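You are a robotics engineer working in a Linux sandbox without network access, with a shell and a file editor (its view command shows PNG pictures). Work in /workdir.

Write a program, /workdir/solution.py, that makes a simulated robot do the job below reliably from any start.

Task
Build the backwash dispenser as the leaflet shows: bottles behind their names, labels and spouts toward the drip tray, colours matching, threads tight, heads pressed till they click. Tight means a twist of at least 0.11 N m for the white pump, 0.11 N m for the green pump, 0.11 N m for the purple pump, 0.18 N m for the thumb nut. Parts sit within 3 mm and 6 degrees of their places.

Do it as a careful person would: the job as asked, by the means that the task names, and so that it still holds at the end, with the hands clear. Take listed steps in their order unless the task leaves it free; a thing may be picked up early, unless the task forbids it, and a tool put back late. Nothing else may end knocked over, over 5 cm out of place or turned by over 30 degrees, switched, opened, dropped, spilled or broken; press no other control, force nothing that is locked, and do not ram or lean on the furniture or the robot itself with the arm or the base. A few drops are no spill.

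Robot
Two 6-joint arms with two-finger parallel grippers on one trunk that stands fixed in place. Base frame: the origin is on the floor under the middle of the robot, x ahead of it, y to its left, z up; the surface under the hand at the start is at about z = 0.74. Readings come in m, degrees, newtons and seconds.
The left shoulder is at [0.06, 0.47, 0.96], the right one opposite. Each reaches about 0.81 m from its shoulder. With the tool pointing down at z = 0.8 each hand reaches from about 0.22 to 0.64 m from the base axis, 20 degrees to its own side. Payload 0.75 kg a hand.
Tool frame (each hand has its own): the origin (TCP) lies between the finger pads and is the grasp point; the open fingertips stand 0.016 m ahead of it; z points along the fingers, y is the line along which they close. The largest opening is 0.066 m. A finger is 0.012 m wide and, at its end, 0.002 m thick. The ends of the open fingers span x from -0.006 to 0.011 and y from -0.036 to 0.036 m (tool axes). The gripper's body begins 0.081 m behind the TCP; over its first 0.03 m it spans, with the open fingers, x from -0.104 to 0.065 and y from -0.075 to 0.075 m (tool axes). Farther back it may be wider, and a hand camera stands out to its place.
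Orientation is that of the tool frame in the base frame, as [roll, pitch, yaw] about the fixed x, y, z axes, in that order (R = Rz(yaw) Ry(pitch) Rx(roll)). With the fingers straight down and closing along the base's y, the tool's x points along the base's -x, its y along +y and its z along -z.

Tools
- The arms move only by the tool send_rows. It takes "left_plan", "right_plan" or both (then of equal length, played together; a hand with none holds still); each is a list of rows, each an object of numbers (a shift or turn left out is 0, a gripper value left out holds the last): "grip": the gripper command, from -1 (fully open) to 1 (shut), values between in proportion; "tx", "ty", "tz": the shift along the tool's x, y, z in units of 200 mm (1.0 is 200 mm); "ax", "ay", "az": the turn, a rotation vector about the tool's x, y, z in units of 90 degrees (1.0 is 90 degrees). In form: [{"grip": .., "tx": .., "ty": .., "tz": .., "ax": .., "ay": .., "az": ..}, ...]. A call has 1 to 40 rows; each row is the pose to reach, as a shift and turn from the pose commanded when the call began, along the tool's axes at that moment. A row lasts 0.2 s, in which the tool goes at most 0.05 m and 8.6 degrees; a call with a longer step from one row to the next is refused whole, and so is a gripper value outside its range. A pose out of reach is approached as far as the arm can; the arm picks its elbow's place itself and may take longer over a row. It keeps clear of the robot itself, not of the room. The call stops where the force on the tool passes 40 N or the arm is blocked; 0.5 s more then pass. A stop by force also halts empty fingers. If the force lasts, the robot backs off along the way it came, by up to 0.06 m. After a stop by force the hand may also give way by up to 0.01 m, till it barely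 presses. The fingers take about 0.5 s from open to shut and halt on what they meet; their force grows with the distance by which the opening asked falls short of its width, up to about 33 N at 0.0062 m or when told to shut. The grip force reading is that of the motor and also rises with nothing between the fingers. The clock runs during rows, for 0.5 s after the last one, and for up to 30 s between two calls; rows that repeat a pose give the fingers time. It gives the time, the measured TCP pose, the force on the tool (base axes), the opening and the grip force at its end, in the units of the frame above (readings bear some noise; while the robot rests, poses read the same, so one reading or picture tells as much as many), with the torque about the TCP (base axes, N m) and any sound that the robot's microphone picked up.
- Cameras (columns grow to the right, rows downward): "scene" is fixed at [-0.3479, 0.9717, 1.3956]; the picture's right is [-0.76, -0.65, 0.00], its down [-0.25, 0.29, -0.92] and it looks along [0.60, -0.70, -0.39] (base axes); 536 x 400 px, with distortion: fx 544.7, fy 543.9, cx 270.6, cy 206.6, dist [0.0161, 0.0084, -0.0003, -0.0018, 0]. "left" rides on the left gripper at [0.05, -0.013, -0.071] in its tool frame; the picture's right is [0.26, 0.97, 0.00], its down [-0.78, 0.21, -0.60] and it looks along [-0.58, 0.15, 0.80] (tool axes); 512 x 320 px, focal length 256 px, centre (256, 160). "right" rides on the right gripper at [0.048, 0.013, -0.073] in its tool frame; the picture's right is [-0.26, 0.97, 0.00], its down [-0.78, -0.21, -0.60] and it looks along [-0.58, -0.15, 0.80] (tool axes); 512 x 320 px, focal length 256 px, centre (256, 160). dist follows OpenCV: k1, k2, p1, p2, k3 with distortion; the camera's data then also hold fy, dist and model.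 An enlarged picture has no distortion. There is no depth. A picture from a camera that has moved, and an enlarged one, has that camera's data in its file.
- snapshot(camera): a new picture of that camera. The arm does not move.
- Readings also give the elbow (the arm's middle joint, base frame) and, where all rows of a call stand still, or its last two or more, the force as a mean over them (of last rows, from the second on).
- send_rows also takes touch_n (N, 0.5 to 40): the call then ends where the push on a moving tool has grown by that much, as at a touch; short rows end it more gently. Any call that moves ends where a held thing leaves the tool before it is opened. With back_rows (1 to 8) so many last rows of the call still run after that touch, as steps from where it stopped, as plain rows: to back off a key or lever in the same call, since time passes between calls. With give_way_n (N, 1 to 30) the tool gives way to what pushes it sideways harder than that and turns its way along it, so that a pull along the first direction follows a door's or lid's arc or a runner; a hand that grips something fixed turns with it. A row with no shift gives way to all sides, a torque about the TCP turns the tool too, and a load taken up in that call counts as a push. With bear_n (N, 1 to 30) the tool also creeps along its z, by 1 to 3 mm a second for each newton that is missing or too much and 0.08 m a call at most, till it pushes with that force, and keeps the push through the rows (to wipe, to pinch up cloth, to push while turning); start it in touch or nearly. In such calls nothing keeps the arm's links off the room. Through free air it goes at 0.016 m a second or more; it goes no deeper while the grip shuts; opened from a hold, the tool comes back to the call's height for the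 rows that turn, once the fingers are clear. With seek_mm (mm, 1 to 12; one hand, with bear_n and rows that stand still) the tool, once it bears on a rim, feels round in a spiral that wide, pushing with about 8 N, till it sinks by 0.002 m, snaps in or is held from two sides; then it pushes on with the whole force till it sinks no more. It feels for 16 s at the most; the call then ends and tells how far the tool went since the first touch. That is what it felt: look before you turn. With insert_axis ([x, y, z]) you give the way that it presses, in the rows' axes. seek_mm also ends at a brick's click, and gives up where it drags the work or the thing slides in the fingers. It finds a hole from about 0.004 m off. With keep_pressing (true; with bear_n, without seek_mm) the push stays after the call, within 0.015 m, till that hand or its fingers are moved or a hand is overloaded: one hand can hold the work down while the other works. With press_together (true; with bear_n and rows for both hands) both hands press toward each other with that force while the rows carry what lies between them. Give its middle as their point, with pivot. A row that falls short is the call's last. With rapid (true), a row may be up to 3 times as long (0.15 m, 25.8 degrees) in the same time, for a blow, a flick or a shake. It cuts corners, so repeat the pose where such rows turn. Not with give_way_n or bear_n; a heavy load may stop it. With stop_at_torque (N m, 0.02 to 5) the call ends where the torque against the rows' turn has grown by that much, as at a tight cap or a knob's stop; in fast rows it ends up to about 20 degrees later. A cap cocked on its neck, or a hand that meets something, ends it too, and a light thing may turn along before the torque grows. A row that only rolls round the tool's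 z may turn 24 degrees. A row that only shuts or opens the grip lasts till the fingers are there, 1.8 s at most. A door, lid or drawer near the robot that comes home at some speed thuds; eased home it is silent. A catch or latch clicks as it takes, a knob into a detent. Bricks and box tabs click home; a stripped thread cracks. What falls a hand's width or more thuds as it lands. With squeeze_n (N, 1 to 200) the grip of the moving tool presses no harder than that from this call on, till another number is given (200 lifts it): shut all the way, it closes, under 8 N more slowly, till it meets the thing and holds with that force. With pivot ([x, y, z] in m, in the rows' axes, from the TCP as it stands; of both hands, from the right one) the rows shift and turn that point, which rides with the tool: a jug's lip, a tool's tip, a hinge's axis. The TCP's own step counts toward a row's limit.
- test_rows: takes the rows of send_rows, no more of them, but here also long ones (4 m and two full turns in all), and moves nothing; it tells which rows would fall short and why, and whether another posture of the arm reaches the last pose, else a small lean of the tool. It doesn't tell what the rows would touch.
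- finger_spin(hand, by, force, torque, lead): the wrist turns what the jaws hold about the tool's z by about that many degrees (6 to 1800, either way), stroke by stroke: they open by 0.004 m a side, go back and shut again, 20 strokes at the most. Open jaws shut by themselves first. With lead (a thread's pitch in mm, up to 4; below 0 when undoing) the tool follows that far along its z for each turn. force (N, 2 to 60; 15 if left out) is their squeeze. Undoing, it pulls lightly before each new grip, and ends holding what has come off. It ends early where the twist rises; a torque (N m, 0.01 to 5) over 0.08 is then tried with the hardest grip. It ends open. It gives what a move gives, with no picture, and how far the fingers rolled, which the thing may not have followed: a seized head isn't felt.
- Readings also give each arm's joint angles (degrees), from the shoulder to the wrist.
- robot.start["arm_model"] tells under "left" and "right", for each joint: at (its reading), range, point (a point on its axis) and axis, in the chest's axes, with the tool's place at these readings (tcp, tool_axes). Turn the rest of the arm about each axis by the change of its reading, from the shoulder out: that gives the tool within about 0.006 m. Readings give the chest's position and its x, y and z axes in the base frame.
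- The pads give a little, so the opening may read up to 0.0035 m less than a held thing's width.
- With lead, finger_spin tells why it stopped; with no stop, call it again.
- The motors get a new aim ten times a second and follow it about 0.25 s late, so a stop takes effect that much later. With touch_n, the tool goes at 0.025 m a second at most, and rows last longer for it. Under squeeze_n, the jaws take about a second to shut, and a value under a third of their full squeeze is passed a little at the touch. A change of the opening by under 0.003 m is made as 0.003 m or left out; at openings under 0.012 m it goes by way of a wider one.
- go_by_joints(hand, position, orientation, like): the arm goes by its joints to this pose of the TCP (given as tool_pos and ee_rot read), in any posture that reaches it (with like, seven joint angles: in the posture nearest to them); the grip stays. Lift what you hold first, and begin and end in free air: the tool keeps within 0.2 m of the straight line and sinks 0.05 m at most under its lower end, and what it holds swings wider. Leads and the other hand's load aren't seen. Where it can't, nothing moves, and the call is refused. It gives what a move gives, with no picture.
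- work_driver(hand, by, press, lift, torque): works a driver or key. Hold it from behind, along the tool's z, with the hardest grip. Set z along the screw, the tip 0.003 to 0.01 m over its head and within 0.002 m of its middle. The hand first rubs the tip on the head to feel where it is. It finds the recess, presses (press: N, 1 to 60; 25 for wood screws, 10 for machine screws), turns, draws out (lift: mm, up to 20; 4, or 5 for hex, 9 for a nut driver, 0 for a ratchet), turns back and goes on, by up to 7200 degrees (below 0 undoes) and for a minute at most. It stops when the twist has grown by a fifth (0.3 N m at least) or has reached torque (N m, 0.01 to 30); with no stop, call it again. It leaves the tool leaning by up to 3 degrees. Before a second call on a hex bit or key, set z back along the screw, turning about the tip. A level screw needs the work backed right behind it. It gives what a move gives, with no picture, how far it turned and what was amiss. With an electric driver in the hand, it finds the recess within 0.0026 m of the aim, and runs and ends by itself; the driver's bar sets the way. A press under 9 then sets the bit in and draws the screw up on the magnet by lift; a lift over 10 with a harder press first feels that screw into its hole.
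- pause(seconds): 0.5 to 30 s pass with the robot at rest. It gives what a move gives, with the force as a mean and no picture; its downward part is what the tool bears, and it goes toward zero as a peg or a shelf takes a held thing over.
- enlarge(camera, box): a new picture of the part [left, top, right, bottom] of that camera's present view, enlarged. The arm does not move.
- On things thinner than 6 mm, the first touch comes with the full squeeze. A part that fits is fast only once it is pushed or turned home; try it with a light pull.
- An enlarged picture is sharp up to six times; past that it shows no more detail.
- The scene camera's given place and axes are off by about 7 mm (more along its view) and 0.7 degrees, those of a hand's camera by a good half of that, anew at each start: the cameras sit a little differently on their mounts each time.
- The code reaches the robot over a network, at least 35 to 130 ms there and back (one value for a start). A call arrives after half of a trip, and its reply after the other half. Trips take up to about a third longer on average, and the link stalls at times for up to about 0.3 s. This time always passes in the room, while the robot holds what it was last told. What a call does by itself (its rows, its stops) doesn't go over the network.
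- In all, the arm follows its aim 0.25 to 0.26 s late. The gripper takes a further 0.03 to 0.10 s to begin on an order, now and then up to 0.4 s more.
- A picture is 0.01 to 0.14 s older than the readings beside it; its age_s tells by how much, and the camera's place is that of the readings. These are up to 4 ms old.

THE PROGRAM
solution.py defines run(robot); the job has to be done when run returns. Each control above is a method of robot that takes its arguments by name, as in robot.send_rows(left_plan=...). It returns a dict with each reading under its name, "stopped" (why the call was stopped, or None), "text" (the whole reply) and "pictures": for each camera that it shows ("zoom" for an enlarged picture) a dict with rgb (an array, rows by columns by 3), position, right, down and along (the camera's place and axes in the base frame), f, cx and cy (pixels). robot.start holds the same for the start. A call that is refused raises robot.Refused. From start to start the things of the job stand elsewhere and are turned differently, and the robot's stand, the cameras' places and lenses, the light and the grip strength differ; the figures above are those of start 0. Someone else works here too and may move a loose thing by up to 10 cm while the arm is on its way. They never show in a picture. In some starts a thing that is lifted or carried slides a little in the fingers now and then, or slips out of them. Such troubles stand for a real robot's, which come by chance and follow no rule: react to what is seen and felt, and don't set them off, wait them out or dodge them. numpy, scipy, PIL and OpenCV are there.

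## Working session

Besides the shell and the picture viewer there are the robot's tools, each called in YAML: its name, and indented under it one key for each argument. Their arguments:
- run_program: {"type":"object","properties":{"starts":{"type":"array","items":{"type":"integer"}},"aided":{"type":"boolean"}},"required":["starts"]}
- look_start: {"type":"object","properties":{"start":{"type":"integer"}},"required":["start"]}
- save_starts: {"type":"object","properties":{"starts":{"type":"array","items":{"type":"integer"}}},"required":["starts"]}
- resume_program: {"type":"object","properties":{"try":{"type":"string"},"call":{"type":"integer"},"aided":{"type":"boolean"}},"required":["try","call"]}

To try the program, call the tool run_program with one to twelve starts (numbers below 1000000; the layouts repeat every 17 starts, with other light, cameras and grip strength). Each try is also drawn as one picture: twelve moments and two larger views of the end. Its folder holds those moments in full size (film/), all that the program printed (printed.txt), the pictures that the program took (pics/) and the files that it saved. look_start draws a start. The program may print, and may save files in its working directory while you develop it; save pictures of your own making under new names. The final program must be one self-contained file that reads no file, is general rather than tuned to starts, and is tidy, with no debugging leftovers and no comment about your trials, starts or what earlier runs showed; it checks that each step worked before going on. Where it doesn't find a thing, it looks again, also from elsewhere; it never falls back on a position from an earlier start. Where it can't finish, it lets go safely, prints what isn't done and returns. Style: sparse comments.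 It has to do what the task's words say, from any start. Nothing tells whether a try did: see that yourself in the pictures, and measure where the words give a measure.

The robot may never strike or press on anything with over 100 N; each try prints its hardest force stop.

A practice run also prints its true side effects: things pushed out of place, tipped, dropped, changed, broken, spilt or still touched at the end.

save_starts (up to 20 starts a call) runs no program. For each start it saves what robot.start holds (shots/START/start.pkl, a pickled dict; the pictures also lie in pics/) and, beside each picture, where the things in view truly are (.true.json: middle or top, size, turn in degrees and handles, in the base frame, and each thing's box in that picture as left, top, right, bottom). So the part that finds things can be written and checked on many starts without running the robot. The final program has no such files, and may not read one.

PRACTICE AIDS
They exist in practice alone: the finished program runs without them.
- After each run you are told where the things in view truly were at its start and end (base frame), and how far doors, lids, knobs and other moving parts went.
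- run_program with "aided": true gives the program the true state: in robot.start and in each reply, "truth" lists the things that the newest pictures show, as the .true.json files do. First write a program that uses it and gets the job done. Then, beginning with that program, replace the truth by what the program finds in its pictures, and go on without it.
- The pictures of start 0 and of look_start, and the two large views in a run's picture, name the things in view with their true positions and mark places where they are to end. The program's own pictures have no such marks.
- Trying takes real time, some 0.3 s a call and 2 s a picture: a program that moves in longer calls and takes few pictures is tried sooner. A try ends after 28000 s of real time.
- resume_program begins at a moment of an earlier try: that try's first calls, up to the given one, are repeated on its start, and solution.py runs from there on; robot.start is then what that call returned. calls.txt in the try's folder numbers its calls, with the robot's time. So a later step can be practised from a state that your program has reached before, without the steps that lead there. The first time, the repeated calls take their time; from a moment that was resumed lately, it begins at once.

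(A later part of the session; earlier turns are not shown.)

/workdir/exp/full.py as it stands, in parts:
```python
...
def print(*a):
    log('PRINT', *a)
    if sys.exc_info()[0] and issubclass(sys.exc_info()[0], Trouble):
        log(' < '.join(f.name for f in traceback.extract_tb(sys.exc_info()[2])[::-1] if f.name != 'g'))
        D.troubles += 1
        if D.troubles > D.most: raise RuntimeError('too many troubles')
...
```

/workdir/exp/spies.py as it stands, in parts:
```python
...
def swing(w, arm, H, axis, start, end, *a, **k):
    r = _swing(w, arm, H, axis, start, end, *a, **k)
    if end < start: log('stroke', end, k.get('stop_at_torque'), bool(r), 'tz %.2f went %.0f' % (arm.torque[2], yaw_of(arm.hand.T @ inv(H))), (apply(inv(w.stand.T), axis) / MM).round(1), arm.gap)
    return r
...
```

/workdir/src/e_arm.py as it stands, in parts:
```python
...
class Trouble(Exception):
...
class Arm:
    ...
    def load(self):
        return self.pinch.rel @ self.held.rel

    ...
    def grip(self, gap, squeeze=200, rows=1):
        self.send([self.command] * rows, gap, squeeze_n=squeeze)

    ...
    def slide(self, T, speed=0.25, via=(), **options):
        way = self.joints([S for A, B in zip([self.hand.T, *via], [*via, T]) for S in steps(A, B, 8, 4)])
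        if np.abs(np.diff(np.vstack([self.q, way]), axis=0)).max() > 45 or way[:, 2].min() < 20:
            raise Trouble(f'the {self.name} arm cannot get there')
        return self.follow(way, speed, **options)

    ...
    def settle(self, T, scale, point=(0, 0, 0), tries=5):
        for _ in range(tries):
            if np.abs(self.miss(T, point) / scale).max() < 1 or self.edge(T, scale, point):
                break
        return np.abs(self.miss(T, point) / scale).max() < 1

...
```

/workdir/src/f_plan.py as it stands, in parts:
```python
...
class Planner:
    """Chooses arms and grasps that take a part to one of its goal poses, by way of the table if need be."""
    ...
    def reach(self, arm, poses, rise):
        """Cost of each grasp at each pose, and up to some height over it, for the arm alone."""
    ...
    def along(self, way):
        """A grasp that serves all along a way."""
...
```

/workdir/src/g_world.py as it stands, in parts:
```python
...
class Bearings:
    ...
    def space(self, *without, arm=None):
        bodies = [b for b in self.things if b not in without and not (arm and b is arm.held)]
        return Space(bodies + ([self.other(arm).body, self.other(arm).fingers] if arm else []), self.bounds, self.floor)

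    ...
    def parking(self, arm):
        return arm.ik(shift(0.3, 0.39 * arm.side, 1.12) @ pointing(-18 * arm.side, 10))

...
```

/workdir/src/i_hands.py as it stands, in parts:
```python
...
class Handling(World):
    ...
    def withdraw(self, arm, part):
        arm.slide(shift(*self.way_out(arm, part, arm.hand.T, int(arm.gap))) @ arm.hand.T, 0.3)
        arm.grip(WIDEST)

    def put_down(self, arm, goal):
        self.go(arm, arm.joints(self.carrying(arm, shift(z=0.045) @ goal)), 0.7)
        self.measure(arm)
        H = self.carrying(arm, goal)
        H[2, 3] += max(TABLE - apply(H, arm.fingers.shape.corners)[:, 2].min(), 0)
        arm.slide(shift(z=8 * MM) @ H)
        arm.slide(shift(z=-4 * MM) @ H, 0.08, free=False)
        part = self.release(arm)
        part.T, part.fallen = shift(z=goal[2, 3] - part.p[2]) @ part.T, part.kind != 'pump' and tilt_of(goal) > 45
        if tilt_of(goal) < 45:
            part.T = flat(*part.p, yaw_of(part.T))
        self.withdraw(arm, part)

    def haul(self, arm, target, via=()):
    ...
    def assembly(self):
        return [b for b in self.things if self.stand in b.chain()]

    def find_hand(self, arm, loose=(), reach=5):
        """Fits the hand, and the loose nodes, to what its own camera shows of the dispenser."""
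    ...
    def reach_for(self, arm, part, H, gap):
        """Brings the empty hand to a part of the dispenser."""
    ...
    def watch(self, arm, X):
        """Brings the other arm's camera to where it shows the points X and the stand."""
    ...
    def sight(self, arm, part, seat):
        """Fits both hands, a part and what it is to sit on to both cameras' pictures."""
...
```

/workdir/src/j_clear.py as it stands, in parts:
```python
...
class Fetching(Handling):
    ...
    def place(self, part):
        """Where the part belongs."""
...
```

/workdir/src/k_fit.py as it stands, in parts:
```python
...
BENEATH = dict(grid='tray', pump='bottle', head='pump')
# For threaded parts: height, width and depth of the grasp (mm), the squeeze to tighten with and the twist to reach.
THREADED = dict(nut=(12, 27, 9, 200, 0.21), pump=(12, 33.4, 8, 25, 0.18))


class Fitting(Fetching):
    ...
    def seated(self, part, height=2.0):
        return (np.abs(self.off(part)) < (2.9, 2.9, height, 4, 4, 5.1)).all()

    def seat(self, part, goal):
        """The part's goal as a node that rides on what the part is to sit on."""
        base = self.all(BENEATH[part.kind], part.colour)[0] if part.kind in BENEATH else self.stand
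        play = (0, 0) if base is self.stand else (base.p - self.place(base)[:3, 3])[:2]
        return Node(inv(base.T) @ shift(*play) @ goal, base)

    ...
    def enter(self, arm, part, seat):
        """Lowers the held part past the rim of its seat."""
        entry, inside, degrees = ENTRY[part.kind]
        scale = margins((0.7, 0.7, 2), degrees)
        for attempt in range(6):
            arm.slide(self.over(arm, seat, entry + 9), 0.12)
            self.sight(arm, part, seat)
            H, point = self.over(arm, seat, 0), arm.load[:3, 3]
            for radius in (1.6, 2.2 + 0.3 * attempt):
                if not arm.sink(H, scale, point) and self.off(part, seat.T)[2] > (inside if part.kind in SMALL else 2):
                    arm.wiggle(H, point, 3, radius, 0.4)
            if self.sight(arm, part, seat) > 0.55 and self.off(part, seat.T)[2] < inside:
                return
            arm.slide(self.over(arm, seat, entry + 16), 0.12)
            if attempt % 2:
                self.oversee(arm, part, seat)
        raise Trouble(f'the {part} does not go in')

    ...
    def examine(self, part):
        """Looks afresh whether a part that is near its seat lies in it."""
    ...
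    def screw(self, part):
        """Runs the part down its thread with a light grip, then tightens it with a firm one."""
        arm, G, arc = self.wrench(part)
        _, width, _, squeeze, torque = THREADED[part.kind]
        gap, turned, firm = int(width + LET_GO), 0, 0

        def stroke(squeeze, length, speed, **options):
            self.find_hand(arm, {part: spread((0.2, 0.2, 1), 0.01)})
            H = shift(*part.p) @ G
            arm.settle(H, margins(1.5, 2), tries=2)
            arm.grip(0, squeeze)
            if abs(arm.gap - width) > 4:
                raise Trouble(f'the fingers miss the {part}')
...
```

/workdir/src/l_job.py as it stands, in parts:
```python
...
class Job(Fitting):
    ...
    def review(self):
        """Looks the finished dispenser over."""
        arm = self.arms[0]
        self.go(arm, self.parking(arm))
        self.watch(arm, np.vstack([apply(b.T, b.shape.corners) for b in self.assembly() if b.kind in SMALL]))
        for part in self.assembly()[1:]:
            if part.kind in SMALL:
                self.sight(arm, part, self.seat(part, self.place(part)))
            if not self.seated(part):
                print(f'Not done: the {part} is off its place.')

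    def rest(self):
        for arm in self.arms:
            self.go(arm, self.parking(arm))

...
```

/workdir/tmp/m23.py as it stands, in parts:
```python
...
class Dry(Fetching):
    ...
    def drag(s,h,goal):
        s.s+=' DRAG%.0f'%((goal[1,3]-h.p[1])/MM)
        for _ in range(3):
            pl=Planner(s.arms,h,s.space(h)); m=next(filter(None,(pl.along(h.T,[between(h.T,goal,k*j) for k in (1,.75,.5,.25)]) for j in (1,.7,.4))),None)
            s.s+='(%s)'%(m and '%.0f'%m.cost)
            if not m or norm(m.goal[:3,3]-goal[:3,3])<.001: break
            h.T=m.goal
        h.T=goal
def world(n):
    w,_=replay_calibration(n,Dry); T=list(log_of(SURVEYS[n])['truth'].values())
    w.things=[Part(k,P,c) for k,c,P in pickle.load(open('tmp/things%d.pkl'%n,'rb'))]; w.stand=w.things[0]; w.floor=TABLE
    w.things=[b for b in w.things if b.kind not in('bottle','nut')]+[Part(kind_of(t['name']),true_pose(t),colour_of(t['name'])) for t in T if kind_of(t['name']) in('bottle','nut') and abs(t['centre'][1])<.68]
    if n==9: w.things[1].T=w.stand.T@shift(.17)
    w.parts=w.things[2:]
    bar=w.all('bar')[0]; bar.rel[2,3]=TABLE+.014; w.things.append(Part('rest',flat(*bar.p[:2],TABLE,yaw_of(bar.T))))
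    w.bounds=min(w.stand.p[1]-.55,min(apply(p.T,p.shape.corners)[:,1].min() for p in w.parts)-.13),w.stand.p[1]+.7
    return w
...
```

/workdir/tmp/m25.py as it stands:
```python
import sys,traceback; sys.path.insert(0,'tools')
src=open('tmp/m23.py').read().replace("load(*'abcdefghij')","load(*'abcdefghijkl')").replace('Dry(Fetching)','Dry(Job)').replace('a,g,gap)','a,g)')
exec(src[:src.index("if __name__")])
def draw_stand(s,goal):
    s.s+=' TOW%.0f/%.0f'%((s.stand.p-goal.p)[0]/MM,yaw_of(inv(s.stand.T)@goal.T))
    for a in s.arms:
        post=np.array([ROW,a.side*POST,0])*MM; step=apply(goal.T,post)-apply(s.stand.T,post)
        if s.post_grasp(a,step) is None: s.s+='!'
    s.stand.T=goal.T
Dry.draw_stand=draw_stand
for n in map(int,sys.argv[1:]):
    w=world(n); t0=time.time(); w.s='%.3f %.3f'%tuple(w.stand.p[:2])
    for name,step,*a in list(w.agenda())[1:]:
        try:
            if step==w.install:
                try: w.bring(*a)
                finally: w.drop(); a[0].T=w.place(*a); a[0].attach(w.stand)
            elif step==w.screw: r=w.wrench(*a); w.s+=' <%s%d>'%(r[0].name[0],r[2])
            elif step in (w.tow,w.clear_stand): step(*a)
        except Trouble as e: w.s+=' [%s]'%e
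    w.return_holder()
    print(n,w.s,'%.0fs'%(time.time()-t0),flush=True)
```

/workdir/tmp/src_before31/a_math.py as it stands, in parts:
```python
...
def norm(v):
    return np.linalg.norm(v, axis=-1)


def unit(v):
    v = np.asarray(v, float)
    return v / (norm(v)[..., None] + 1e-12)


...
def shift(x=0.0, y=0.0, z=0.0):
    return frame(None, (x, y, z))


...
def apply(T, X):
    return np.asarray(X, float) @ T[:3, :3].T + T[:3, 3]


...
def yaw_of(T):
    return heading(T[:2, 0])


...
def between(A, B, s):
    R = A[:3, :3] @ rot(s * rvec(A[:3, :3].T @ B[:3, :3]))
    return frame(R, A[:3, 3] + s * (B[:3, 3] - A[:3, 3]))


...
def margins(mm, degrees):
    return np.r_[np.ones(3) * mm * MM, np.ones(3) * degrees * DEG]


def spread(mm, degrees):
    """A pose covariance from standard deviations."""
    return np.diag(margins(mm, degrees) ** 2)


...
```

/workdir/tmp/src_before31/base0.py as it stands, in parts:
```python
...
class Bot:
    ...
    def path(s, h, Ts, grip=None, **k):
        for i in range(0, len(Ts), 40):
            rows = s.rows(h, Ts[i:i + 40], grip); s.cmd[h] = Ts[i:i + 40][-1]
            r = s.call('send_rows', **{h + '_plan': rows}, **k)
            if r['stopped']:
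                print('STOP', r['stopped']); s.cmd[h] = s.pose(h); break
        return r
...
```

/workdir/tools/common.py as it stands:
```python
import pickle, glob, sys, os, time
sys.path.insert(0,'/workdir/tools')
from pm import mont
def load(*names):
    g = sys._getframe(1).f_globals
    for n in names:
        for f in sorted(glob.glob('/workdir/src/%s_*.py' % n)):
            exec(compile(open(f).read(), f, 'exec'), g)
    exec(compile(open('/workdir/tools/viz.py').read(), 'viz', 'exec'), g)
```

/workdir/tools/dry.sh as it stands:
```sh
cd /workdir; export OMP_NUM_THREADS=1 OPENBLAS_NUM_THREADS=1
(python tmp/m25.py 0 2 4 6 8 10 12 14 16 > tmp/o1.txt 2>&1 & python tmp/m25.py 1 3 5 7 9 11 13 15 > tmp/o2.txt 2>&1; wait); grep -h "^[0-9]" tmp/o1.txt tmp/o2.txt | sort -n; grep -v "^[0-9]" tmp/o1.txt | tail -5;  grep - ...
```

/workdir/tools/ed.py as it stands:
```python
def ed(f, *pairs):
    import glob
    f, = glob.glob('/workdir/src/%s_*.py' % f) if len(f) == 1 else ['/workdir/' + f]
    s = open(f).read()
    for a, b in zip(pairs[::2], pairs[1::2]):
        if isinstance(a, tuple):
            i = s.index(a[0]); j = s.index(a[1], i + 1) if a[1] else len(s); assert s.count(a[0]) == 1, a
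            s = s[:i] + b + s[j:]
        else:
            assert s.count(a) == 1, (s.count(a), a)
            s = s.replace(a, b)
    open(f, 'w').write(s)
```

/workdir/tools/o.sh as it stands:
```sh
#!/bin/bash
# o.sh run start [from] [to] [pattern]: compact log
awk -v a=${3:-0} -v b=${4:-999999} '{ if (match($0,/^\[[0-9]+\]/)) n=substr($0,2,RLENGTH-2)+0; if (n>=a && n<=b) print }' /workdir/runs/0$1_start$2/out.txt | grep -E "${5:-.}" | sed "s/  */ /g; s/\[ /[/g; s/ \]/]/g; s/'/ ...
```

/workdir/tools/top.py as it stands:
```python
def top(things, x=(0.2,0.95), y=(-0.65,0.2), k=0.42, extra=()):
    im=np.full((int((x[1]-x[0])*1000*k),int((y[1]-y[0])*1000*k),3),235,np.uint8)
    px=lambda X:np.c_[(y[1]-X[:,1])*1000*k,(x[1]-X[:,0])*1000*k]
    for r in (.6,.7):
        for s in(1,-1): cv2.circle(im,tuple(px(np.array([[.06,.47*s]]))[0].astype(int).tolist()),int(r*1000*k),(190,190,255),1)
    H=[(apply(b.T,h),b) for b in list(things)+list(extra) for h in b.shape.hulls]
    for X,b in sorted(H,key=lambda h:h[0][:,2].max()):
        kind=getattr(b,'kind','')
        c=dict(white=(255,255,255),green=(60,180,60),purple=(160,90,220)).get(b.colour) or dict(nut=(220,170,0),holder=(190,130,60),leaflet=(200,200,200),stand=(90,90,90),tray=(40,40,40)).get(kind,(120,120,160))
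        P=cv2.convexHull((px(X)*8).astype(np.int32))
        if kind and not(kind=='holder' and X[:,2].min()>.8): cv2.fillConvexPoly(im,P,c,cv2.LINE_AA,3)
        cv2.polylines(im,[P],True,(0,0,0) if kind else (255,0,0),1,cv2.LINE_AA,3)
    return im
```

```bash
cd /workdir && python - <<'E'
import sys; sys.path.insert(0,'tools')
from ed import ed
ed('tmp/m23.py', ("        s.s+=' DRAG%.0f'", "def world(n)"), """        s.s+=' DRAG%.0f/%.0f'%(norm(goal[:3,3]-h.p)/MM,yaw_of(inv(h.T)@goal))
        for _ in range(4):
            pl=Planner(s.arms,h,s.space(h))
            ms=[(pl.along([between(h.T,goal,sh*k/6) for k in range(7)]),sh) for sh in (1,.75,.5,.3)]
            m,sh=min(ms,key=lambda m:m[0].cost-25*m[1] if m[0] else np.inf)
            s.s+='(%s)'%(m and '%.0f'%m.cost)
            if not m or sh==1: break
            h.T=m.goal
        h.T=goal
""")
E
(time tools/dry.sh) > tmp/dry.txt 2>&1 &
W=200 tools/o.sh 31 78 612 645; python - <<'E'
import pickle,numpy as np
np.set_printoptions(precision=2,suppress=True,linewidth=200)
L=pickle.load(open('/workdir/runs/031_start78/log.pkl','rb'))['calls']
for c in L:
    if 618<=c['n']<=632 and c['cmd']:
        for a,v in c['cmd'].items(): print(c['n'],a,c['opt'],'cmd',v[-1],'cmd-q',v[-1]-c['q'][a],c[a+'_tool_pos'],c[a+'_contact_force'],(c['stopped'] or '')[:30])
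E
```

```text
[613] stroke -120 0.08 False tz 0.05 went -120 [36. 127.7 118.] 26.599999999999998
[616] find_hand ([-0.28 -0.05 0.1] mm [-0.06 -0.01 0.03] deg, stand 0.79/13 nut 0.90/17 bottle 0.90/13 bar 0.79/12)
[618] stroke -120 0.08 False tz 0.06 went -120 [36.1 127.6 117.7] 26.599999999999998
[621] find_hand ([0.1 0.05 0.3] mm [-0.06 0.04 0.03] deg, stand 0.92/13 nut 0.90/17 bottle 0.92/14 bar 0.81/12)
[623] stroke -120 0.08 False tz 0.06 went -120 [36.1 127.6 117.4] 26.599999999999998
[626] find_hand ([0.01 -0.18 0.09] mm [0.04 0.05 0.] deg, stand 0.74/13 nut 0.92/17 bottle 0.92/13 bar 0.78/12)
[628] * send_rows stopped in row 8 (left hand): the torque grew by the amount asked; the commanded pose is n None
[628] stroke -120 0.08 True tz -0.11 went -48 [36.1 127.5 117.] 26.599999999999998
[631] find_hand ([0.05 0.08 -0.15] mm [0.06 -0.1 0.04] deg, nut 0.91/17 bottle 0.90/9 bar 0.84/13)
[634] PRINT Trouble: the fingers miss the nut.
[634] stroke < screw < persist
[637] wrench (nut, left, lean 15, np.int64(120), ([-34., 51., 46., 13., 77., -66.]), array([-25., 50., 46., -14., 76., 67.]))
[639] find_hand ([-1.45 -1.84 0.19] mm [0.28 -0.07 0.05] deg, nut 0.92/18 bottle 0.92/11 bar 0.83/14)
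[641] find_hand ([0.05 -0.1 -0.76] mm [0.03 -0.01 0.07] deg, stand 0.75/12 nut 0.93/17 bottle 0.91/12 bar 0.83/14)
[643] find_hand ([0.03 -0.15 0.89] mm [-0.02 0.08 0.04] deg, stand 0.86/13 nut 0.92/17 bottle 0.92/13 bar 0.78/12)
618 left {'left_plan': 18, 'stop_at_torque': 0.08} cmd [-25.13  49.45  45.61 -14.    76.07  67.26] cmd-q [ 0.41 -0.39 -1.47 -0.4   0.84  0.44] [0.5761, 0.1729, 0.8787] [-4.7, 2.4, 0.3] 
619 left {'left_plan': 1, 'squeeze_n': 200} cmd [-25.13  49.45  45.61 -14.    76.07  67.26] cmd-q [ 0.38 -0.73 -0.79 -0.25 -0.11  0.35] [0.575, 0.173, 0.8787] [-6.3, 2.6, -1.4] 
620 left {'left_plan': 18} cmd [-34.59  49.65  45.09  13.63  76.63 -66.36] cmd-q [-0.33 -0.48 -1.18  0.25  0.05 -0.47] [0.5745, 0.1739, 0.8795] [-6.2, 4.1, -1.0] 
622 left {'left_plan': 1, 'squeeze_n': 10} cmd [-34.59  49.65  45.09  13.63  76.63 -66.36] cmd-q [-0.21 -0.53 -1.14 -0.17  0.12  0.03] [0.575, 0.1738, 0.8796] [3.6, -2.6, 6.6] 
623 left {'left_plan': 18, 'stop_at_torque': 0.08} cmd [-25.05  49.7   45.33 -14.    76.07  67.28] cmd-q [ 0.28 -0.28 -1.2  -0.35  0.01  0.53] [0.5763, 0.1748, 0.8801] [-9.0, 3.2, 2.0] 
624 left {'left_plan': 1, 'squeeze_n': 200} cmd [-25.05  49.7   45.33 -14.    76.07  67.28] cmd-q [ 0.29 -0.35 -1.05 -0.1   0.39  0.22] [0.5776, 0.1733, 0.8806] [0.2, 0.4, 0.4] 
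625 left {'left_plan': 18} cmd [-34.51  49.91  44.78  13.66  76.64 -66.42] cmd-q [-0.34 -0.12 -1.94  0.11  0.29 -0.21] [0.5746, 0.1756, 0.8783] [-6.4, 3.8, -0.7] 
627 left {'left_plan': 1, 'squeeze_n': 10} cmd [-34.51  49.91  44.78  13.66  76.64 -66.42] cmd-q [-0.29 -0.21 -1.77  0.26  0.55 -0.12] [0.5752, 0.1739, 0.8783] [-5.0, 4.3, -0.1] 
628 left {'left_plan': 18, 'stop_at_torque': 0.08} cmd [-25.07  50.04  44.66 -14.09  76.24  67.53] cmd-q [  5.79   6.77 -14.71 -17.62  13.82  81.77] [0.5752, 0.1747, 0.8788] [-3.6, 1.3, -2.2] stopped in row 8 (left hand): 
629 left {'left_plan': 1, 'squeeze_n': 200} cmd [-30.86  43.26  59.37   3.53  62.42 -14.25] cmd-q [ 0.03  0.02 -0.02 -0.4  -0.09  0.79] [0.5754, 0.1757, 0.8789] [-1.6, 1.1, 0.2] 
630 left {'left_plan': 9} cmd [-34.53  50.26  44.1   13.58  76.84 -66.2 ] cmd-q [-0.38  0.25  0.2  -0.23 -0.4  -0.05] [0.5817, 0.1722, 0.8943] [-5.9, 4.9, -1.5] 
632 left {'left_plan': 1} cmd [-34.53  51.69  44.1   12.89  78.05 -65.34] cmd-q [-0.37  1.29  0.44 -0.78  0.51  0.64] [0.5809, 0.1721, 0.8914] [-1.3, 0.5, 7.6] 
```

```bash
cd /workdir && for s in 68 76 79 81 78 69; do echo == $s; grep -E "stroke -(30|25|[12][05]) |STEP screw" runs/031_start$s/out.txt | sed "s/  */ /g" | awk '/STEP/{print "  ", $4,$5; next}{printf "%s:%s/%s/%s ", $4,substr($5,1,1),$7,$9}'; done; ls runs/031_start68 | grep -v "^p0\|^state"
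```

```text
== 68
0.21:T/-0.17/-7 0.21:T/-0.27/-8 None:F/0.45/-24    (nut,) True
0.21:T/-0.24/-2 0.21:T/-0.23/-2 None:F/0.43/-24    (nut,) True
None:F/0.02/-14 0.18:T/0.02/-8 0.18:T/-0.04/-1 None:F/0.32/-24    (green pump,)
None:F/0.05/-15 0.18:T/-0.02/-2 0.18:T/-0.04/-1 None:F/0.15/-25    (purple pump,)
0.18:T/-0.04/-14 0.18:T/-0.06/-9 None:F/0.35/-24    (white pump,)
== 76
None:F/0.07/-30 0.21:T/-0.15/-10 0.21:T/-0.35/-3 None:F/0.39/-24    (nut,) True
0.21:T/-0.05/-22 0.21:T/-0.21/-2 None:F/0.28/-25    (nut,) True
None:F/0.06/-15 0.18:T/-0.02/-12 0.18:T/-0.09/-2 None:F/0.47/-24    (green pump,)
None:F/0.04/-10 0.18:T/-0.02/-24 0.18:T/-0.07/-0 None:F/0.33/-25    (purple pump,)
0.18:T/0.00/-12 0.18:T/-0.06/-1 None:F/0.38/-25    (white pump,)
== 79
None:F/0.11/-15 0.21:T/-0.25/-0 0.21:T/-0.19/-3 None:F/0.30/-24    (nut,) True
0.21:T/-0.04/-23 0.21:T/-0.07/-2 None:F/0.22/-25    (nut,) True
None:F/0.06/-19 0.18:T/-0.06/-15 0.18:T/-0.06/-13 None:F/0.46/-24    (green pump,)
None:F/0.12/-30 0.18:T/-0.02/-6 0.18:T/-0.05/-0 None:F/0.40/-24    (purple pump,)
None:F/0.02/-19 0.18:T/0.00/-13 0.18:T/0.00/-1 None:F/0.43/-24    (white pump,)
== 81
0.21:T/-0.04/-5 0.21:T/-0.19/-1 None:F/0.20/-25    (nut,) True
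0.21:T/-0.10/-8 0.21:T/-0.34/-1 None:F/0.37/-24    (nut,) True
None:F/0.02/-10 0.18:T/-0.04/-4 0.18:T/-0.04/-6 None:F/0.45/-24    (green pump,)
None:F/0.02/-15 0.18:T/0.01/-11 0.18:T/-0.04/-3 None:F/0.33/-25    (purple pump,)
0.18:T/-0.01/-5 0.18:T/-0.03/-1 None:F/0.41/-24    (white pump,)
== 78
0.21:T/-0.21/-9 0.21:T/-0.11/-1 None:F/0.21/-25    (nut,) True
0.21:T/-0.20/-20 0.21:T/-0.16/-1 None:F/0.32/-25    (nut,) True
None:F/0.01/-10 0.18:T/-0.03/-11 0.18:T/-0.04/-1 None:F/0.24/-25    (green pump,)
== 69
None:F/0.03/-30 0.21:T/-0.28/-24 0.21:T/-0.08/-0 None:F/0.10/-25    (nut,) True
0.21:T/-0.20/-11 0.21:T/-0.24/-13 None:F/0.33/-24    (nut,) True
None:F/0.04/-15 0.18:T/-0.02/-17 0.18:T/-0.06/-1 None:F/0.36/-25    (green pump,)
calls.txt
film
film.png
log.pkl
out.txt
pics
printed.txt
solution.py
```

```bash
cd /workdir && W=210 tools/o.sh 31 79 0 99999 "sight|sink|wiggle|PRINT|STEP|examine" | awk '/STEP install \(tray/{f=1} f{print} /STEP install \(grid/{exit}'; W=210 tools/o.sh 31 76 0 99999 "sight|PRINT|STEP|examine" | tail -16; cat src/c_models.py
```

```text
[165] STEP install (tray,) True ([0.548, -0.076, 0.761], [0.752, 0.77], -87.0, 0) clock 229.9 real 176
[182] sight [-2.19 1.56 40.88 -0.41 1.76 -0.24] sc 0.82 F [-5.7 -3. 1.1] err [-0.8 -0.1 0.] tilt 1
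[186] sight [0.32 1.17 21.93 -0.06 -0.11 -0.18] sc 0.82 F [-7.1 -2.4 0.3] err [-0.8 -0.4 0.1] tilt 2
[205] sink False [1. 0.7 5.5 0.3 1.1 -0.1] [-4.9 -3.4 6.7]
[206] wiggle (([0.7, -0.1, 5.3, 0.1, 1.6, -0.4]), array([-1.1, -0.7, 10.4]))
[212] sink False [1. 0.7 5.9 1.2 0.7 -0.3] [-1.3 -0.8 9.6]
[213] wiggle (([1. , -0.8, 5.1, 0.2, 0.9, -0.3]), array([0.7, -0.3, 9.5]))
[216] sight [-1.18 0.16 7.63 -3.61 0.21 -0.22] sc 0.93 F [0.7 -0.3 9.5] err [-0.2 -0.7 0.7] tilt 4
[223] sight [-1.26 0.42 6.81 -3.64 0.21 -0.1] sc 0.90 F [-1.1 0.5 -1.9] err [-0.4 -0.8 -0.1] tilt 4
[232] sight [-0.96 0.32 7.07 -3.99 -0.08 -0.03] sc 0.84 F [-6.7 3. 0.1] err [-0.5 -1. 0.2] tilt 4
[232] examine (False, grid)
[232] PRINT Trouble: the grid does not sit right.
[241] sight [-1.51 -0.8 7.05 -3.92 0.82 -0.04] sc 0.87 F [-5.4 -2.3 0.5] err [-0.2 -0.4 0.2] tilt 4
[241] examine (False, grid)
[261] sight [2.38 -2.06 40.64 0. -4.01 0.36] sc 0.78 F [-6.3 -4.9 -0.3] err [-0.3 -0.4 -0.2] tilt 2
[265] sight [-3.44 -0.62 23.78 -0.25 2.06 -0.06] sc 0.78 F [5.7 5.2 -2.2] err [0. -0.8 0.9] tilt 2
[284] sink True [0.6 -0.1 -0.1 -0.3 -1. -0.1] [-7.4 -6.9 2.7]
[284] sink True [0.6 -0.1 -0.1 -0.3 -1. -0.1] [-7.4 -6.9 2.7]
[287] sight [0.48 -0.36 1.88 1.77 -5.67 -0.33] sc 0.83 F [-7.4 -6.9 2.7] err [0.3 -0.2 2.] tilt 1
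[294] sight [-0.46 -0.8 -0.2 0.17 -0.66 -0.26] sc 0.89 F [5. 4.4 -0.9] err [-0. -0.4 -0.] tilt 0
[294] STEP install (grid,) True ([0.547, -0.074, 0.771], [0.756, 0.786], 93.0, 0) clock 395.7 real 327
[1590] sight [-0.43 -0.42 7.06 0.09 0.06 0.16] sc 0.92 F [-3.8 3. 7.7] err [-1.3 0.7 0.8] tilt 0
[1598] sight [-0.39 -0.13 1.23 0.58 -0.04 -0.47] sc 0.81 F [5.9 -3.8 0.3] err [-1.4 1. 0.9] tilt 0
[1598] STEP install (white head,) True ([0.557, 0.148, 0.901], [0.892, 0.911], -84.0, 0) clock 2406.6 real 2692
[1598] STEP push_home (white head,) True ([0.557, 0.148, 0.901], [0.892, 0.911], -84.0, 0) clock 2406.6 real 2692
[1605] sight [-0.8 1.1 0.66 -0.25 1. -84.98] sc 0.83 F [2.4 -0.8 1.9] err [-1.8 1.2 0.9] tilt 0
[1608] sight [-6.96 -8.64 -7.36 -0.01 -1.01 0.64] sc 0.73 F [2.4 -0.8 1.9] err [-6.8 -8.6 -8.] tilt 0
[1608] PRINT Not done: the white head is off its place.
[1611] sight [0.33 1.41 -0.41 1.23 0.48 -19.99] sc 0.93 F [2.4 -0.8 1.9] err [-0.7 3.4 -0.3] tilt 0
[1614] sight [-0.41 -1.88 1.05 0.29 0.18 0.02] sc 0.88 F [2.4 -0.8 1.9] err [-0.3 -0.1 0.8] tilt 0
[1617] sight [-0.52 -0.9 1.11 0.66 -0.47 -1.33] sc 0.93 F [2.4 -0.8 1.9] err [-0.4 0.7 0.7] tilt 0
[1620] sight [1.15 0.56 0.31 1.98 0.24 -106.13] sc 0.86 F [2.4 -0.8 1.9] err [0.8 1.5 0.4] tilt 0
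[1623] sight [0.24 -0.44 0.02 0.23 -1.05 0.] sc 0.93 F [2.4 -0.8 1.9] err [1.1 1.1 0.1] tilt 0
[1626] sight [0.05 0.22 -0.39 0.28 -0.76 70.24] sc 0.93 F [2.4 -0.8 1.9] err [0.5 1.1 -0.1] tilt 0
[1626] STEP review True () clock 2419.2 real 2711
[1646] STEP return_holder True () clock 2471.3 real 2737
[1650] STEP rest True () clock 2478.0 real 2740


# ---------------------------------------------------------------- the parts and the hand (mm)
# The stand's x points away from the robot, its y to the left. Labels and spouts face -x.

PLATE, ROW, PITCH, POST, TRAY_X = 12.0, 36.0, 70.0, 128.0, -24.0
BAR_Z, STUD_TOP, NECK_TOP = 108.0, 128.0, 136.0


def built(build, *args):
    s = Shape()
    build(s, *args)
    return s.done()


def stand_shape(s):
    s.block(pm(75.85), pm(145.7), (3.7, PLATE), 1.1, pol=1)
    pockets = [(TRAY_X, 0, 23.8, 106.8, 18.3)]
    for y in (-PITCH, 0, PITCH):
        s.rect((-72.3, -55.65), pm(31.4, y), 12.6, pol=-1)
        pockets.append((ROW, y, 27.65, 27.65, 21.2))
    for x, y, width, length, z in pockets:
        s.rect(pm(width, x), pm(length, y), z - 2.6, weight=0.25)
        s.rect(*s.walls(pm(width, x), pm(length, y), (PLATE, z), 2, 2.6), z, weight=0.25)
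    for y in (-POST, POST):
        s.drum(PLATE, BAR_Z, 6.3, at=(ROW, y))
        s.ring(BAR_Z, 6.3, (ROW, y), 1)
        s.drum(BAR_Z, STUD_TOP - 1.5, 2.95, at=(ROW, y))
        s.ring(STUD_TOP, 2.6, (ROW, y), 1, 1.5)


def bottle_shape(s, label):
    s.paint(AMBER, (-14, 0, 14), (-14, 0, 14), 90)
    s.hull([(a * x, b * y, z) for a in (-1, 1) for b in (-1, 1) for w, z in ((26, 0), (26, 92), (22, 96))
            for x, y in ((w, w - 4), (w - 4, w))])
    s.uprights(pm(26.05), pm(26.05), (3, 92), 8.8)
    s.rect(pm(26), pm(26), 0, -1, 3.2, trim=6)
    s.rect(pm(26), pm(26), 94.2, 1, 3.2, trim=6)
    s.drum(96, 124, 12.3)
    s.ring(124, 12.3, up=1)
    s.ring(124, 8.8, pol=1)
    for k, z in ((-1, 17.5), (1, 77.8)) if label else ():
        s.edge((-26, k * 18.3, 17.5), (-26, k * 18.3, 77.8), (0, k, 0), pol=-1)
        s.edge((-26, -18, z), (-26, 18, z), (0, 0, k), pol=-1)


def bar_shape(s):
    s.paint(WHITE, pm(11), (-138, -115, -95, -35, 35, 95, 115, 138), 7)
    s.block(pm(21), pm(144), (0, 8))
    for y, r in ((-PITCH, 13.3), (0, 13.3), (PITCH, 13.3), (-POST, 3.4), (POST, 3.4)):
        s.ring(8, r, (0, y))


def tray_shape(s):
    s.paint(DARK, pm(12), (-98, -75, -40, 0, 40, 75, 98), 9)
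    s.box(pm(23), pm(105), (0, 2.5))
    s.walls(pm(21), pm(103), (0, 16.5), 2)
    s.rect(pm(23.2), pm(105.1), 18.3, 1, 2.7, trim=3)
    s.rect(pm(23.2), pm(105.1), 0, -1, 2.7, weight=0.4, trim=3)
    for k in (-1, 1):
        s.edge((k * 21, -100, 16.5), (k * 21, 100, 16.5), (-k, 0, 1))
        s.edge((-18, k * 103, 16.5), (18, k * 103, 16.5), (0, -k, 1))


def grid_shape(s):
    s.paint(DARK, 0, (-39, -31, 31, 39), 23)
    s.paint(WHITE | DARK, pm(10), (-95, -65, 0, 65, 95), 12)
    s.box(pm(19), pm(101), (0, 14))
    s.rect(pm(19.1), pm(101), 14, 1)
    s.rect(pm(19.1), pm(101), 0, -1, 0.2, weight=0.5)
    for y in (-35, 35):
        s.block(pm(7.5), pm(12, y), (14, 30.3), 3.7, pol=1, weight=2, foot=0.3)
    for x in (-14, -7, 0, 7, 14):
        s.rect(pm(2, x), pm(96.5), 14, pol=1, weight=0.15)


def nut_shape(s):
    s.paint(BRASS, pm(6), pm(6), 11)
    s.drum(4.6, 16.5, 13.7)
    s.drum(0, 4.6, 8, outline=0)
    s.ring(17, 13.7, up=1, radius=1.5)
    s.ring(4.6, 13.7, up=-1, weight=0.7)
    s.ring(17, 3.1, weight=2)
    s.ring(0, 3.1, weight=2)
    s.ring(0, 8, up=-1)


def head_shape(s):
    s.paint(OWN, pm(5), pm(5), 12)
    s.paint(OWN, (-20, -26, -32, -37), 0, 15)
    s.drum(14, 19, 12.8)
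    s.drum(0, 14, 10.9)
    s.ring(19, 12.8, up=1, radius=1.4)
    s.ring(14, 12.8, up=-1, weight=0.4)
    s.ring(0, 10.9, up=-1)
    s.rod((-12.5, 0, 15.1), (-39, 0, 15.1), 3.05)
    s.rod((-39, 0, 15.1), (-44.5, 0, 11.5), 3.05)


def pump_shape(s):
    s.paint(OWN, pm(7), pm(7), 11)
    s.paint(WHITE, 0, 0, (-15, -25, -55, -80))
    s.drum(0, 19, 16.7)
    s.ring(19.4, 16.7, up=1, radius=1.1)
    s.ring(0, 16.7, up=-1)
    s.drum(19.4, 29.3, 6.8)
    s.ring(29.3, 6.8, up=1)
    s.drum(29.3, 39.7, 4.1)
    s.ring(40.1, 4.1, up=1, radius=0.7)
    s.drum(-24, 0, 7.55)
    s.drum(-36, -24, 2.7, 7.55)
    s.drum(-98, -36, 2.7)
    s.ring(-99, 2.7, up=-1, radius=1.5)


def holder_shape(s):
    s.paint(WOOD, pm(11), pm(31), 109)
    s.paint(WOOD, 0, pm(91), (35, 80))
    s.block(pm(35), pm(95), (0, 9.3), weight=0.6)
    s.block(pm(21.8), pm(94.3), (105.2, 113))
    for y in (pm(3.7, -90.6), pm(3.7, 90.6)):
        s.box(pm(21.8), y, (9.3, 105.2))
        s.uprights(pm(21.8), y, (9.3, 105.2))
    for y in (-62, 0, 62):
        s.ring(113, 8.3, (0, y))


def rest_shape(s):
    s.box(pm(8), pm(105), (0, 12))
    for y in (-99, 99):
        s.box(pm(30), pm(6, y), (0, 14))


def leaflet_shape(s):
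    s.paint(WHITE, 8, (-190, -15, 20, 190), 14)
    s.hull([(x, y, z) for y in pm(210) for x, z in ((0, 0), (193, 0), (153, 265))])
    up = apply(turn(EY, -60), EX)
    for across, along, pol in ((pm(210), (0, 306), -1), ((-168, -35), (12, 79), 1)):
        for k, y, v in zip((-1, 1), across, along):
            s.edge(y * EY + along[0] * up, y * EY + along[1] * up, k * EY, pol=pol)
            s.edge(across[0] * EY + v * up, across[1] * EY + v * up, k * up, pol=pol)


@functools.lru_cache
def finger_shape(gap, grow=0.0):
    s = Shape()
    for k in (1, -1):
        def slab(x, y, z):
            return [(u + a, k * (gap / 2 + v + b), z) for u, a in zip(x, pm(grow)) for v, b in zip(y, pm(grow))]
        tip, root = slab((-0.7, 9.1), (0, 2.1), 15.6 + grow), slab((-20.9, 20.3), (5.6, 26.4), -40)
        s.hull(tip + root)
        s.hull(root + slab((-28, 28), (5.6, 28), -50) + slab((-22, 22), (5.6, 26), -73))
        s.edge(tip[0], tip[2], (0, -k, 1), pol=1, weight=2)
        s.edge(tip[0], root[0], (-1, -k, 0), pol=1)
        s.edge(tip[3], root[3], (1, k, 0), pol=1)
    return s.done()


@functools.lru_cache
def hand_shape(gap, side):
    """The hand, with its body a little too large; without a gap, the body alone."""
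    s = Shape()
    s.hulls = [] if gap is None else list(finger_shape(gap).hulls)
    s.box(pm(23), pm(77), (-103, -73))
    s.hull([(x, y, z) for y in pm(24) for x, z in ((-30, -150), (-30, -103), (-97, -84), (-107, -100), (-107, -140))])
    s.hull([(x, y, z) for y in pm(14, -14 * side) for x, z in ((20, -78), (51, -67), (67, -79), (57, -94), (20, -94))])
    s.box(pm(35), pm(36), (-235, -100))
    return s.done()


SHAPES = dict(stand=built(stand_shape), tray=built(tray_shape), grid=built(grid_shape), bar=built(bar_shape),
              bottle=built(bottle_shape, False), labelled=built(bottle_shape, True), nut=built(nut_shape),
              pump=built(pump_shape), head=built(head_shape), holder=built(holder_shape),
              names=built(Shape.box, (-72, -56), pm(102), (12, 12.6)), rest=built(rest_shape), leaflet=built(leaflet_shape))


class Part(Node):
    def __init__(self, kind, T, colour=None):
        super().__init__(T, None, SHAPES[kind])
        self.kind, self.colour = kind, colour
        self.faces = {0, 1, 2, 3}       # where a bottle's label may be
        self.fallen = False             # whether it may lie any way up, and on other things

    def __repr__(self):
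        return f'{self.colour} {self.kind}' if self.colour else self.kind
```

```bash
cd /workdir && sleep 200; cat tmp/dry.txt; cat > tmp/ed34.py <<'E'
from ed import ed
ed('k',
"""        scale = margins((0.7, 0.7, 2), degrees)
        for attempt""", """        scale, ends = margins((0.7, 0.7, 2), degrees), np.outer(pm(part.shape.hi[1]), EY)
        for attempt""",
"""            if self.sight(arm, part, seat) > 0.55 and self.off(part, seat.T)[2] < inside:
                return
""", """            shown = self.sight(arm, part, seat) > 0.55
            heights = apply(inv(seat.T) @ part.T, ends * (part.kind not in SMALL))[:, 2] / MM
            if shown and heights.max() < inside:
                return
            if part.kind in ('tray', 'grid') and np.ptp(heights) > 3:
                seat.rel = seat.rel @ shift(*1.2 * MM * unit(ends[heights.argmin()]))
""",
"""the squeeze to tighten with and the twist to reach.
THREADED = dict(nut=(12, 27, 9, 200, 0.21), pump=(12, 33.4, 8, 25, 0.18))
""", """the squeeze to tighten with and the twist asked for.
THREADED = dict(nut=(12, 27, 9, 200, 0.18), pump=(12, 33.4, 8, 25, 0.11))
DRAG = 0.09     # N m that the joints' friction adds to a twist
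""",
("        gap, turned, firm = int(width + LET_GO), 0, 0", "        self.withdraw(arm, part)\n        if not self.seated(part, 1.5)"),
"""        gap, turned, twists = int(width + LET_GO), 0, [0, 0]

        def stroke(squeeze, length, speed, **options):
            self.find_hand(arm, {part: spread((0.2, 0.2, 1), 0.01)})
            H = shift(*part.p) @ G
            if not arm.settle(H, margins(1.5, 2), tries=2):
                arm.settle(H, margins(2.5, 3), tries=6)
            arm.grip(0, squeeze)
            if abs(arm.gap - width) > 4:
                raise Trouble(f'the fingers miss the {part}')
            stopped = self.swing(arm, shift(z=-MM) @ H, part.p, 0, -min(length, arc), speed, free=False, **options)
            went, felt = yaw_of(arm.hand.T @ inv(H)), arm.torque[2] - DRAG
            arm.grip(gap)
            self.swing(arm, H, part.p, went, 0)
            return 'torque' in (stopped or ''), felt
        self.reach_for(arm, part, shift(*part.p) @ G, gap)
        while sorted(twists)[-2] < torque:
            turned += arc
            if turned > 4000 or len(twists) > 14:
                raise Trouble(f'the {part} does not get tight')
            if stroke(10, arc, 1, stop_at_torque=0.08)[0]:
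                # A stop would jolt the part backward, so firm strokes run on till the fingers slide.
                for _ in range(4):
                    if sorted(twists)[-2] < torque:
                        twists.append(stroke(squeeze, 25, 0.25)[1])
""")
ed('l',
("        arm = self.arms[0]\n        self.go(arm, self.parking(arm))\n        self.watch(arm, np.vstack", "    def rest(self)"),
"""        arm, doubtful = self.arms[0], []
        self.go(arm, self.parking(arm))
        self.watch(arm, np.vstack([apply(b.T, b.shape.corners) for b in self.assembly() if b.kind in SMALL]))
        for part in self.assembly()[1:]:
            fitted = part.rel
            if part.kind in SMALL:
                self.sight(arm, part, self.seat(part, self.place(part)))
            if not self.seated(part):
                part.rel, doubtful = fitted, doubtful + [part]
        for part in doubtful:
            if not (self.examine(part) and self.seated(part)):
                print(f'Not done: the {part} is off its place.')

""")
E
```

```text
(no output)
```

```bash
cd /workdir && cat >> tmp/ed34.py <<'E'
ed('k', """        while sorted(twists)[-2] < torque:
            turned += arc
            if turned > 4000 or len(twists) > 14:
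                raise Trouble(f'the {part} does not get tight')
""", """        while sorted(twists)[-2] < torque and len(twists) < 14 and turned < 4000:
            turned += arc
""", """        self.withdraw(arm, part)
        if not self.seated(part, 1.5):
""", """        self.withdraw(arm, part)
        if max(twists) < torque / 2:
            raise Trouble(f'the {part} does not get tight')
        if max(twists) < torque:
            print(f'Not done: the fingers slide on the {part} at {max(twists):.2f} N m.')
        if not self.seated(part, 1.5):
""")
E
PYTHONPATH=tools python tmp/ed34.py; sleep 240; cat tmp/dry.txt
```

```text
0 0.598 -0.007 pug:R6> tr:R8> bog:L7> TOW40/12 ba:L13> <l130> <r80> pug:R2 <l55> pup:R3 <r70> puw:R4 <l100>>> 47s
1 0.593 0.103 pug:L5> tr:L6 TOW40/6 ba:L3> <l150> <r55> pug:L2 <l110>>>> pup:R18> pup:R3 <l50> puw:R4> puw:L2 <l140> 56s
2 0.574 0.024 tr:L7> TOW40/12 ba:L9> <l150> <r100> pug:R2 <l80> DRAG200/0(3) pup:R3> pup:R2 <r80> puw:R5 <l120>>>> DRAG200/0(2) 65s
3 0.529 -0.031 tr:R5 ba:L6> ba:R5> puw:R3> <l110> <r150> pug:R2 <r80> puw:R3 <l80> pup:R4> pup:R2 <r120>> 55s
4 0.534 -0.030 tr:R5 gr:L5> TOW40/12 ba:L15> <l150> <r150> pug:R4 <r100> puw:R2 <l110> DRAG160/0(1) pup:R2 <r130>> DRAG160/0(1) 46s
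5 0.541 0.039 TOW40/6 pug:L9> tr:L5 ba:L4> <l150> <r110> pug:L2 <l110> puw:R5 <l150> pup:R4> pup:R2 <r90>> 29s
6 0.492 -0.033 ba:L4> <l140> <r150> pup:R2>>>> puw:R7> pug:R9> pug:R2 <r100> pup:R2 <r140> puw:L2 <l110> 49s
7 0.538 -0.000 tr:R6> TOW40/6 ba:L3 <l150> <r140> pug:L2 <l80> puw:R4 <l130> DRAG200/0(5) pup:R2 <r110>> DRAG200/0(5) 27s
8 0.557 0.077 puw:R5> tr:L6 TOW40/-0 ba:L2> <l150> <r90> pug:R3 <l110> puw:L2 <l150> DRAG120/0(3) pup:R10> pup:R3 <l60>> hep:R5> DRAG120/0(3) 37s
9 0.550 0.051 tr:L6 TOW40/12 ba:L3> <l150> <r100> pug:R2 <l110> puw:R4> puw:L2 <l150> DRAG220/0(2) pup:R7> pup:R2 <r80> heg:R5>> DRAG220/0(2) 60s
10 0.549 0.050 puw:L3> tr:L5 bop:L5 TOW40/-0 ba:L3> <l150> <r110> pug:R3 <l110> DRAG280/0(7)(7)(13)(None) pup:R2 <r80> puw:L2 <l140>>> DRAG280/0(None) 36s
11 0.577 -0.073 tr:R6 bow:L5>> TOW40/12 ba:L5 pup:R2>> <l110> <r130> pug:R1 <r90> pup:R2 <r110> DRAG220/0(8) puw:R7> puw:R2 <l80>> DRAG220/0(8) 69s
12 0.588 0.084 tr:L6> TOW40/0 ba:L4> <l150> <r70> pug:R3> pug:L2 <l100> DRAG80/0(2) pup:R13> pup:R2 <r55> puw:R3> puw:L2 <l130>>> DRAG80/0(2) 65s
13 0.541 0.069 pug:R4> ba:L3>>>> pug:R4> puw:R9> DRAG140/0(5) nu:R9> puw:L3> DRAG0/0(5) <l150> <r80> pug:L2 <l90> pup:R3 <r55> puw:L2 <l130> DRAG0/0(5) DRAG140/0(5) 62s
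14 0.575 0.023 tr:R7> TOW40/6 ba:L3>> puw:R4>> DRAG57/-90(7) <l150> <r90> pug:R2 <l80> pup:R2> pup:R2 <r80> puw:L2 <l120>> DRAG57/90(7) 54s
15 0.532 0.005 pup:R2> tr:L6> TOW40/12 ba:L15>>>> pug:R7> DRAG140/0(3)> pug:R2> DRAG0/0(3) <l150> <r140> pug:R2 <l90> pup:R2 <r110> puw:R6 <l130> DRAG0/0(3) DRAG140/0(3) 89s
16 0.528 0.013 tr:R7> ba:L5 <l130> <r120>> DRAG140/0(4) pug:R6> pug:R2 <l80> pup:R3 <r90> puw:R3> puw:L2 <l110>> DRAG140/0(2) 39s

real	7m26.682s
user	14m22.187s
sys	0m17.567s
```

```bash
cd /workdir && cat tmp/m26.py tmp/m33.py; OMP_NUM_THREADS=1 python tmp/m26.py 10 14
```

```text
import sys; A=sys.argv[1:]; sys.argv=sys.argv[:1]
exec(open('tmp/m25.py').read()); exec(open('tools/top.py').read())
ims=[]
for n in map(int,A):
    w=world(n); ims.append((str(n),top(w.things,y=(-.7,.25),k=.7)))
    for p in w.all('pump'):
        c,h=w.access(p,w.loose())
        if c>4: print(n,p,ps(p.T),c,h and [a.joints(h.T).round() for a in w.arms])
mont(ims,'tmp/a.png',2)
import sys; A=sys.argv[1:]; sys.argv=sys.argv[:1]
exec(open('tmp/m25.py').read())
for n in map(int,A):
    w=world(n); holder,=w.all('holder')
    for p in w.parts:
        if p.kind in('tray','grid','bottle','bar'): p.T=w.place(p); p.attach(w.stand)
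    for part in w.loose():
        if part is holder: continue
        others=[b for b in w.loose() if b is not holder]
        c0,c1=w.access(part,w.loose())[0],w.access(part,others)[0]
        if c1<c0+4: continue
        rides=part.kind=='pump' and part.p[2]>TABLE+.021 and overlap(part,holder)>-3
        print(n,part,'%.1f %.1f'%(c0,c1),rides,'ov %.1f'%overlap(part,holder)); home=part.T; pl=Planner(w.arms,holder,w.space(*w.loose()))
        ways={}
        for side in (-1,1):
            ways['slide%+d'%side]=[holder.T@shift(y=side*d) for d in np.arange(.02,.3,.02)]
            for pv in pm(.04): ways['swing%+d%+.2f'%(side,pv)]=[holder.T@about((0,pv,0),turn(EZ,side*a)) for a in range(10,91,10)]
        for k,way in ways.items():
            out=[]
            for i,T in enumerate(way):
                s=Node(T,None,holder.shape)
                if max(overlap(b,s) for b in w.things if b.kind not in SMALL and b is not holder)>-5: break
                if rides: part.T=T@inv(holder.T)@home
                elif 'swing' in k and overlap(part,s)>max(overlap(part,holder),-3)+1: break
                c=w.access(part,w.loose(),[s])[0]; part.T=home
                if c<np.inf: m=pl.along([holder.T]+way[:i+1]); out.append('%d:%.0f/%s'%(i+1,c,m and '%.0f'%m.cost))
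            if out: print('   ',k,*out)
```

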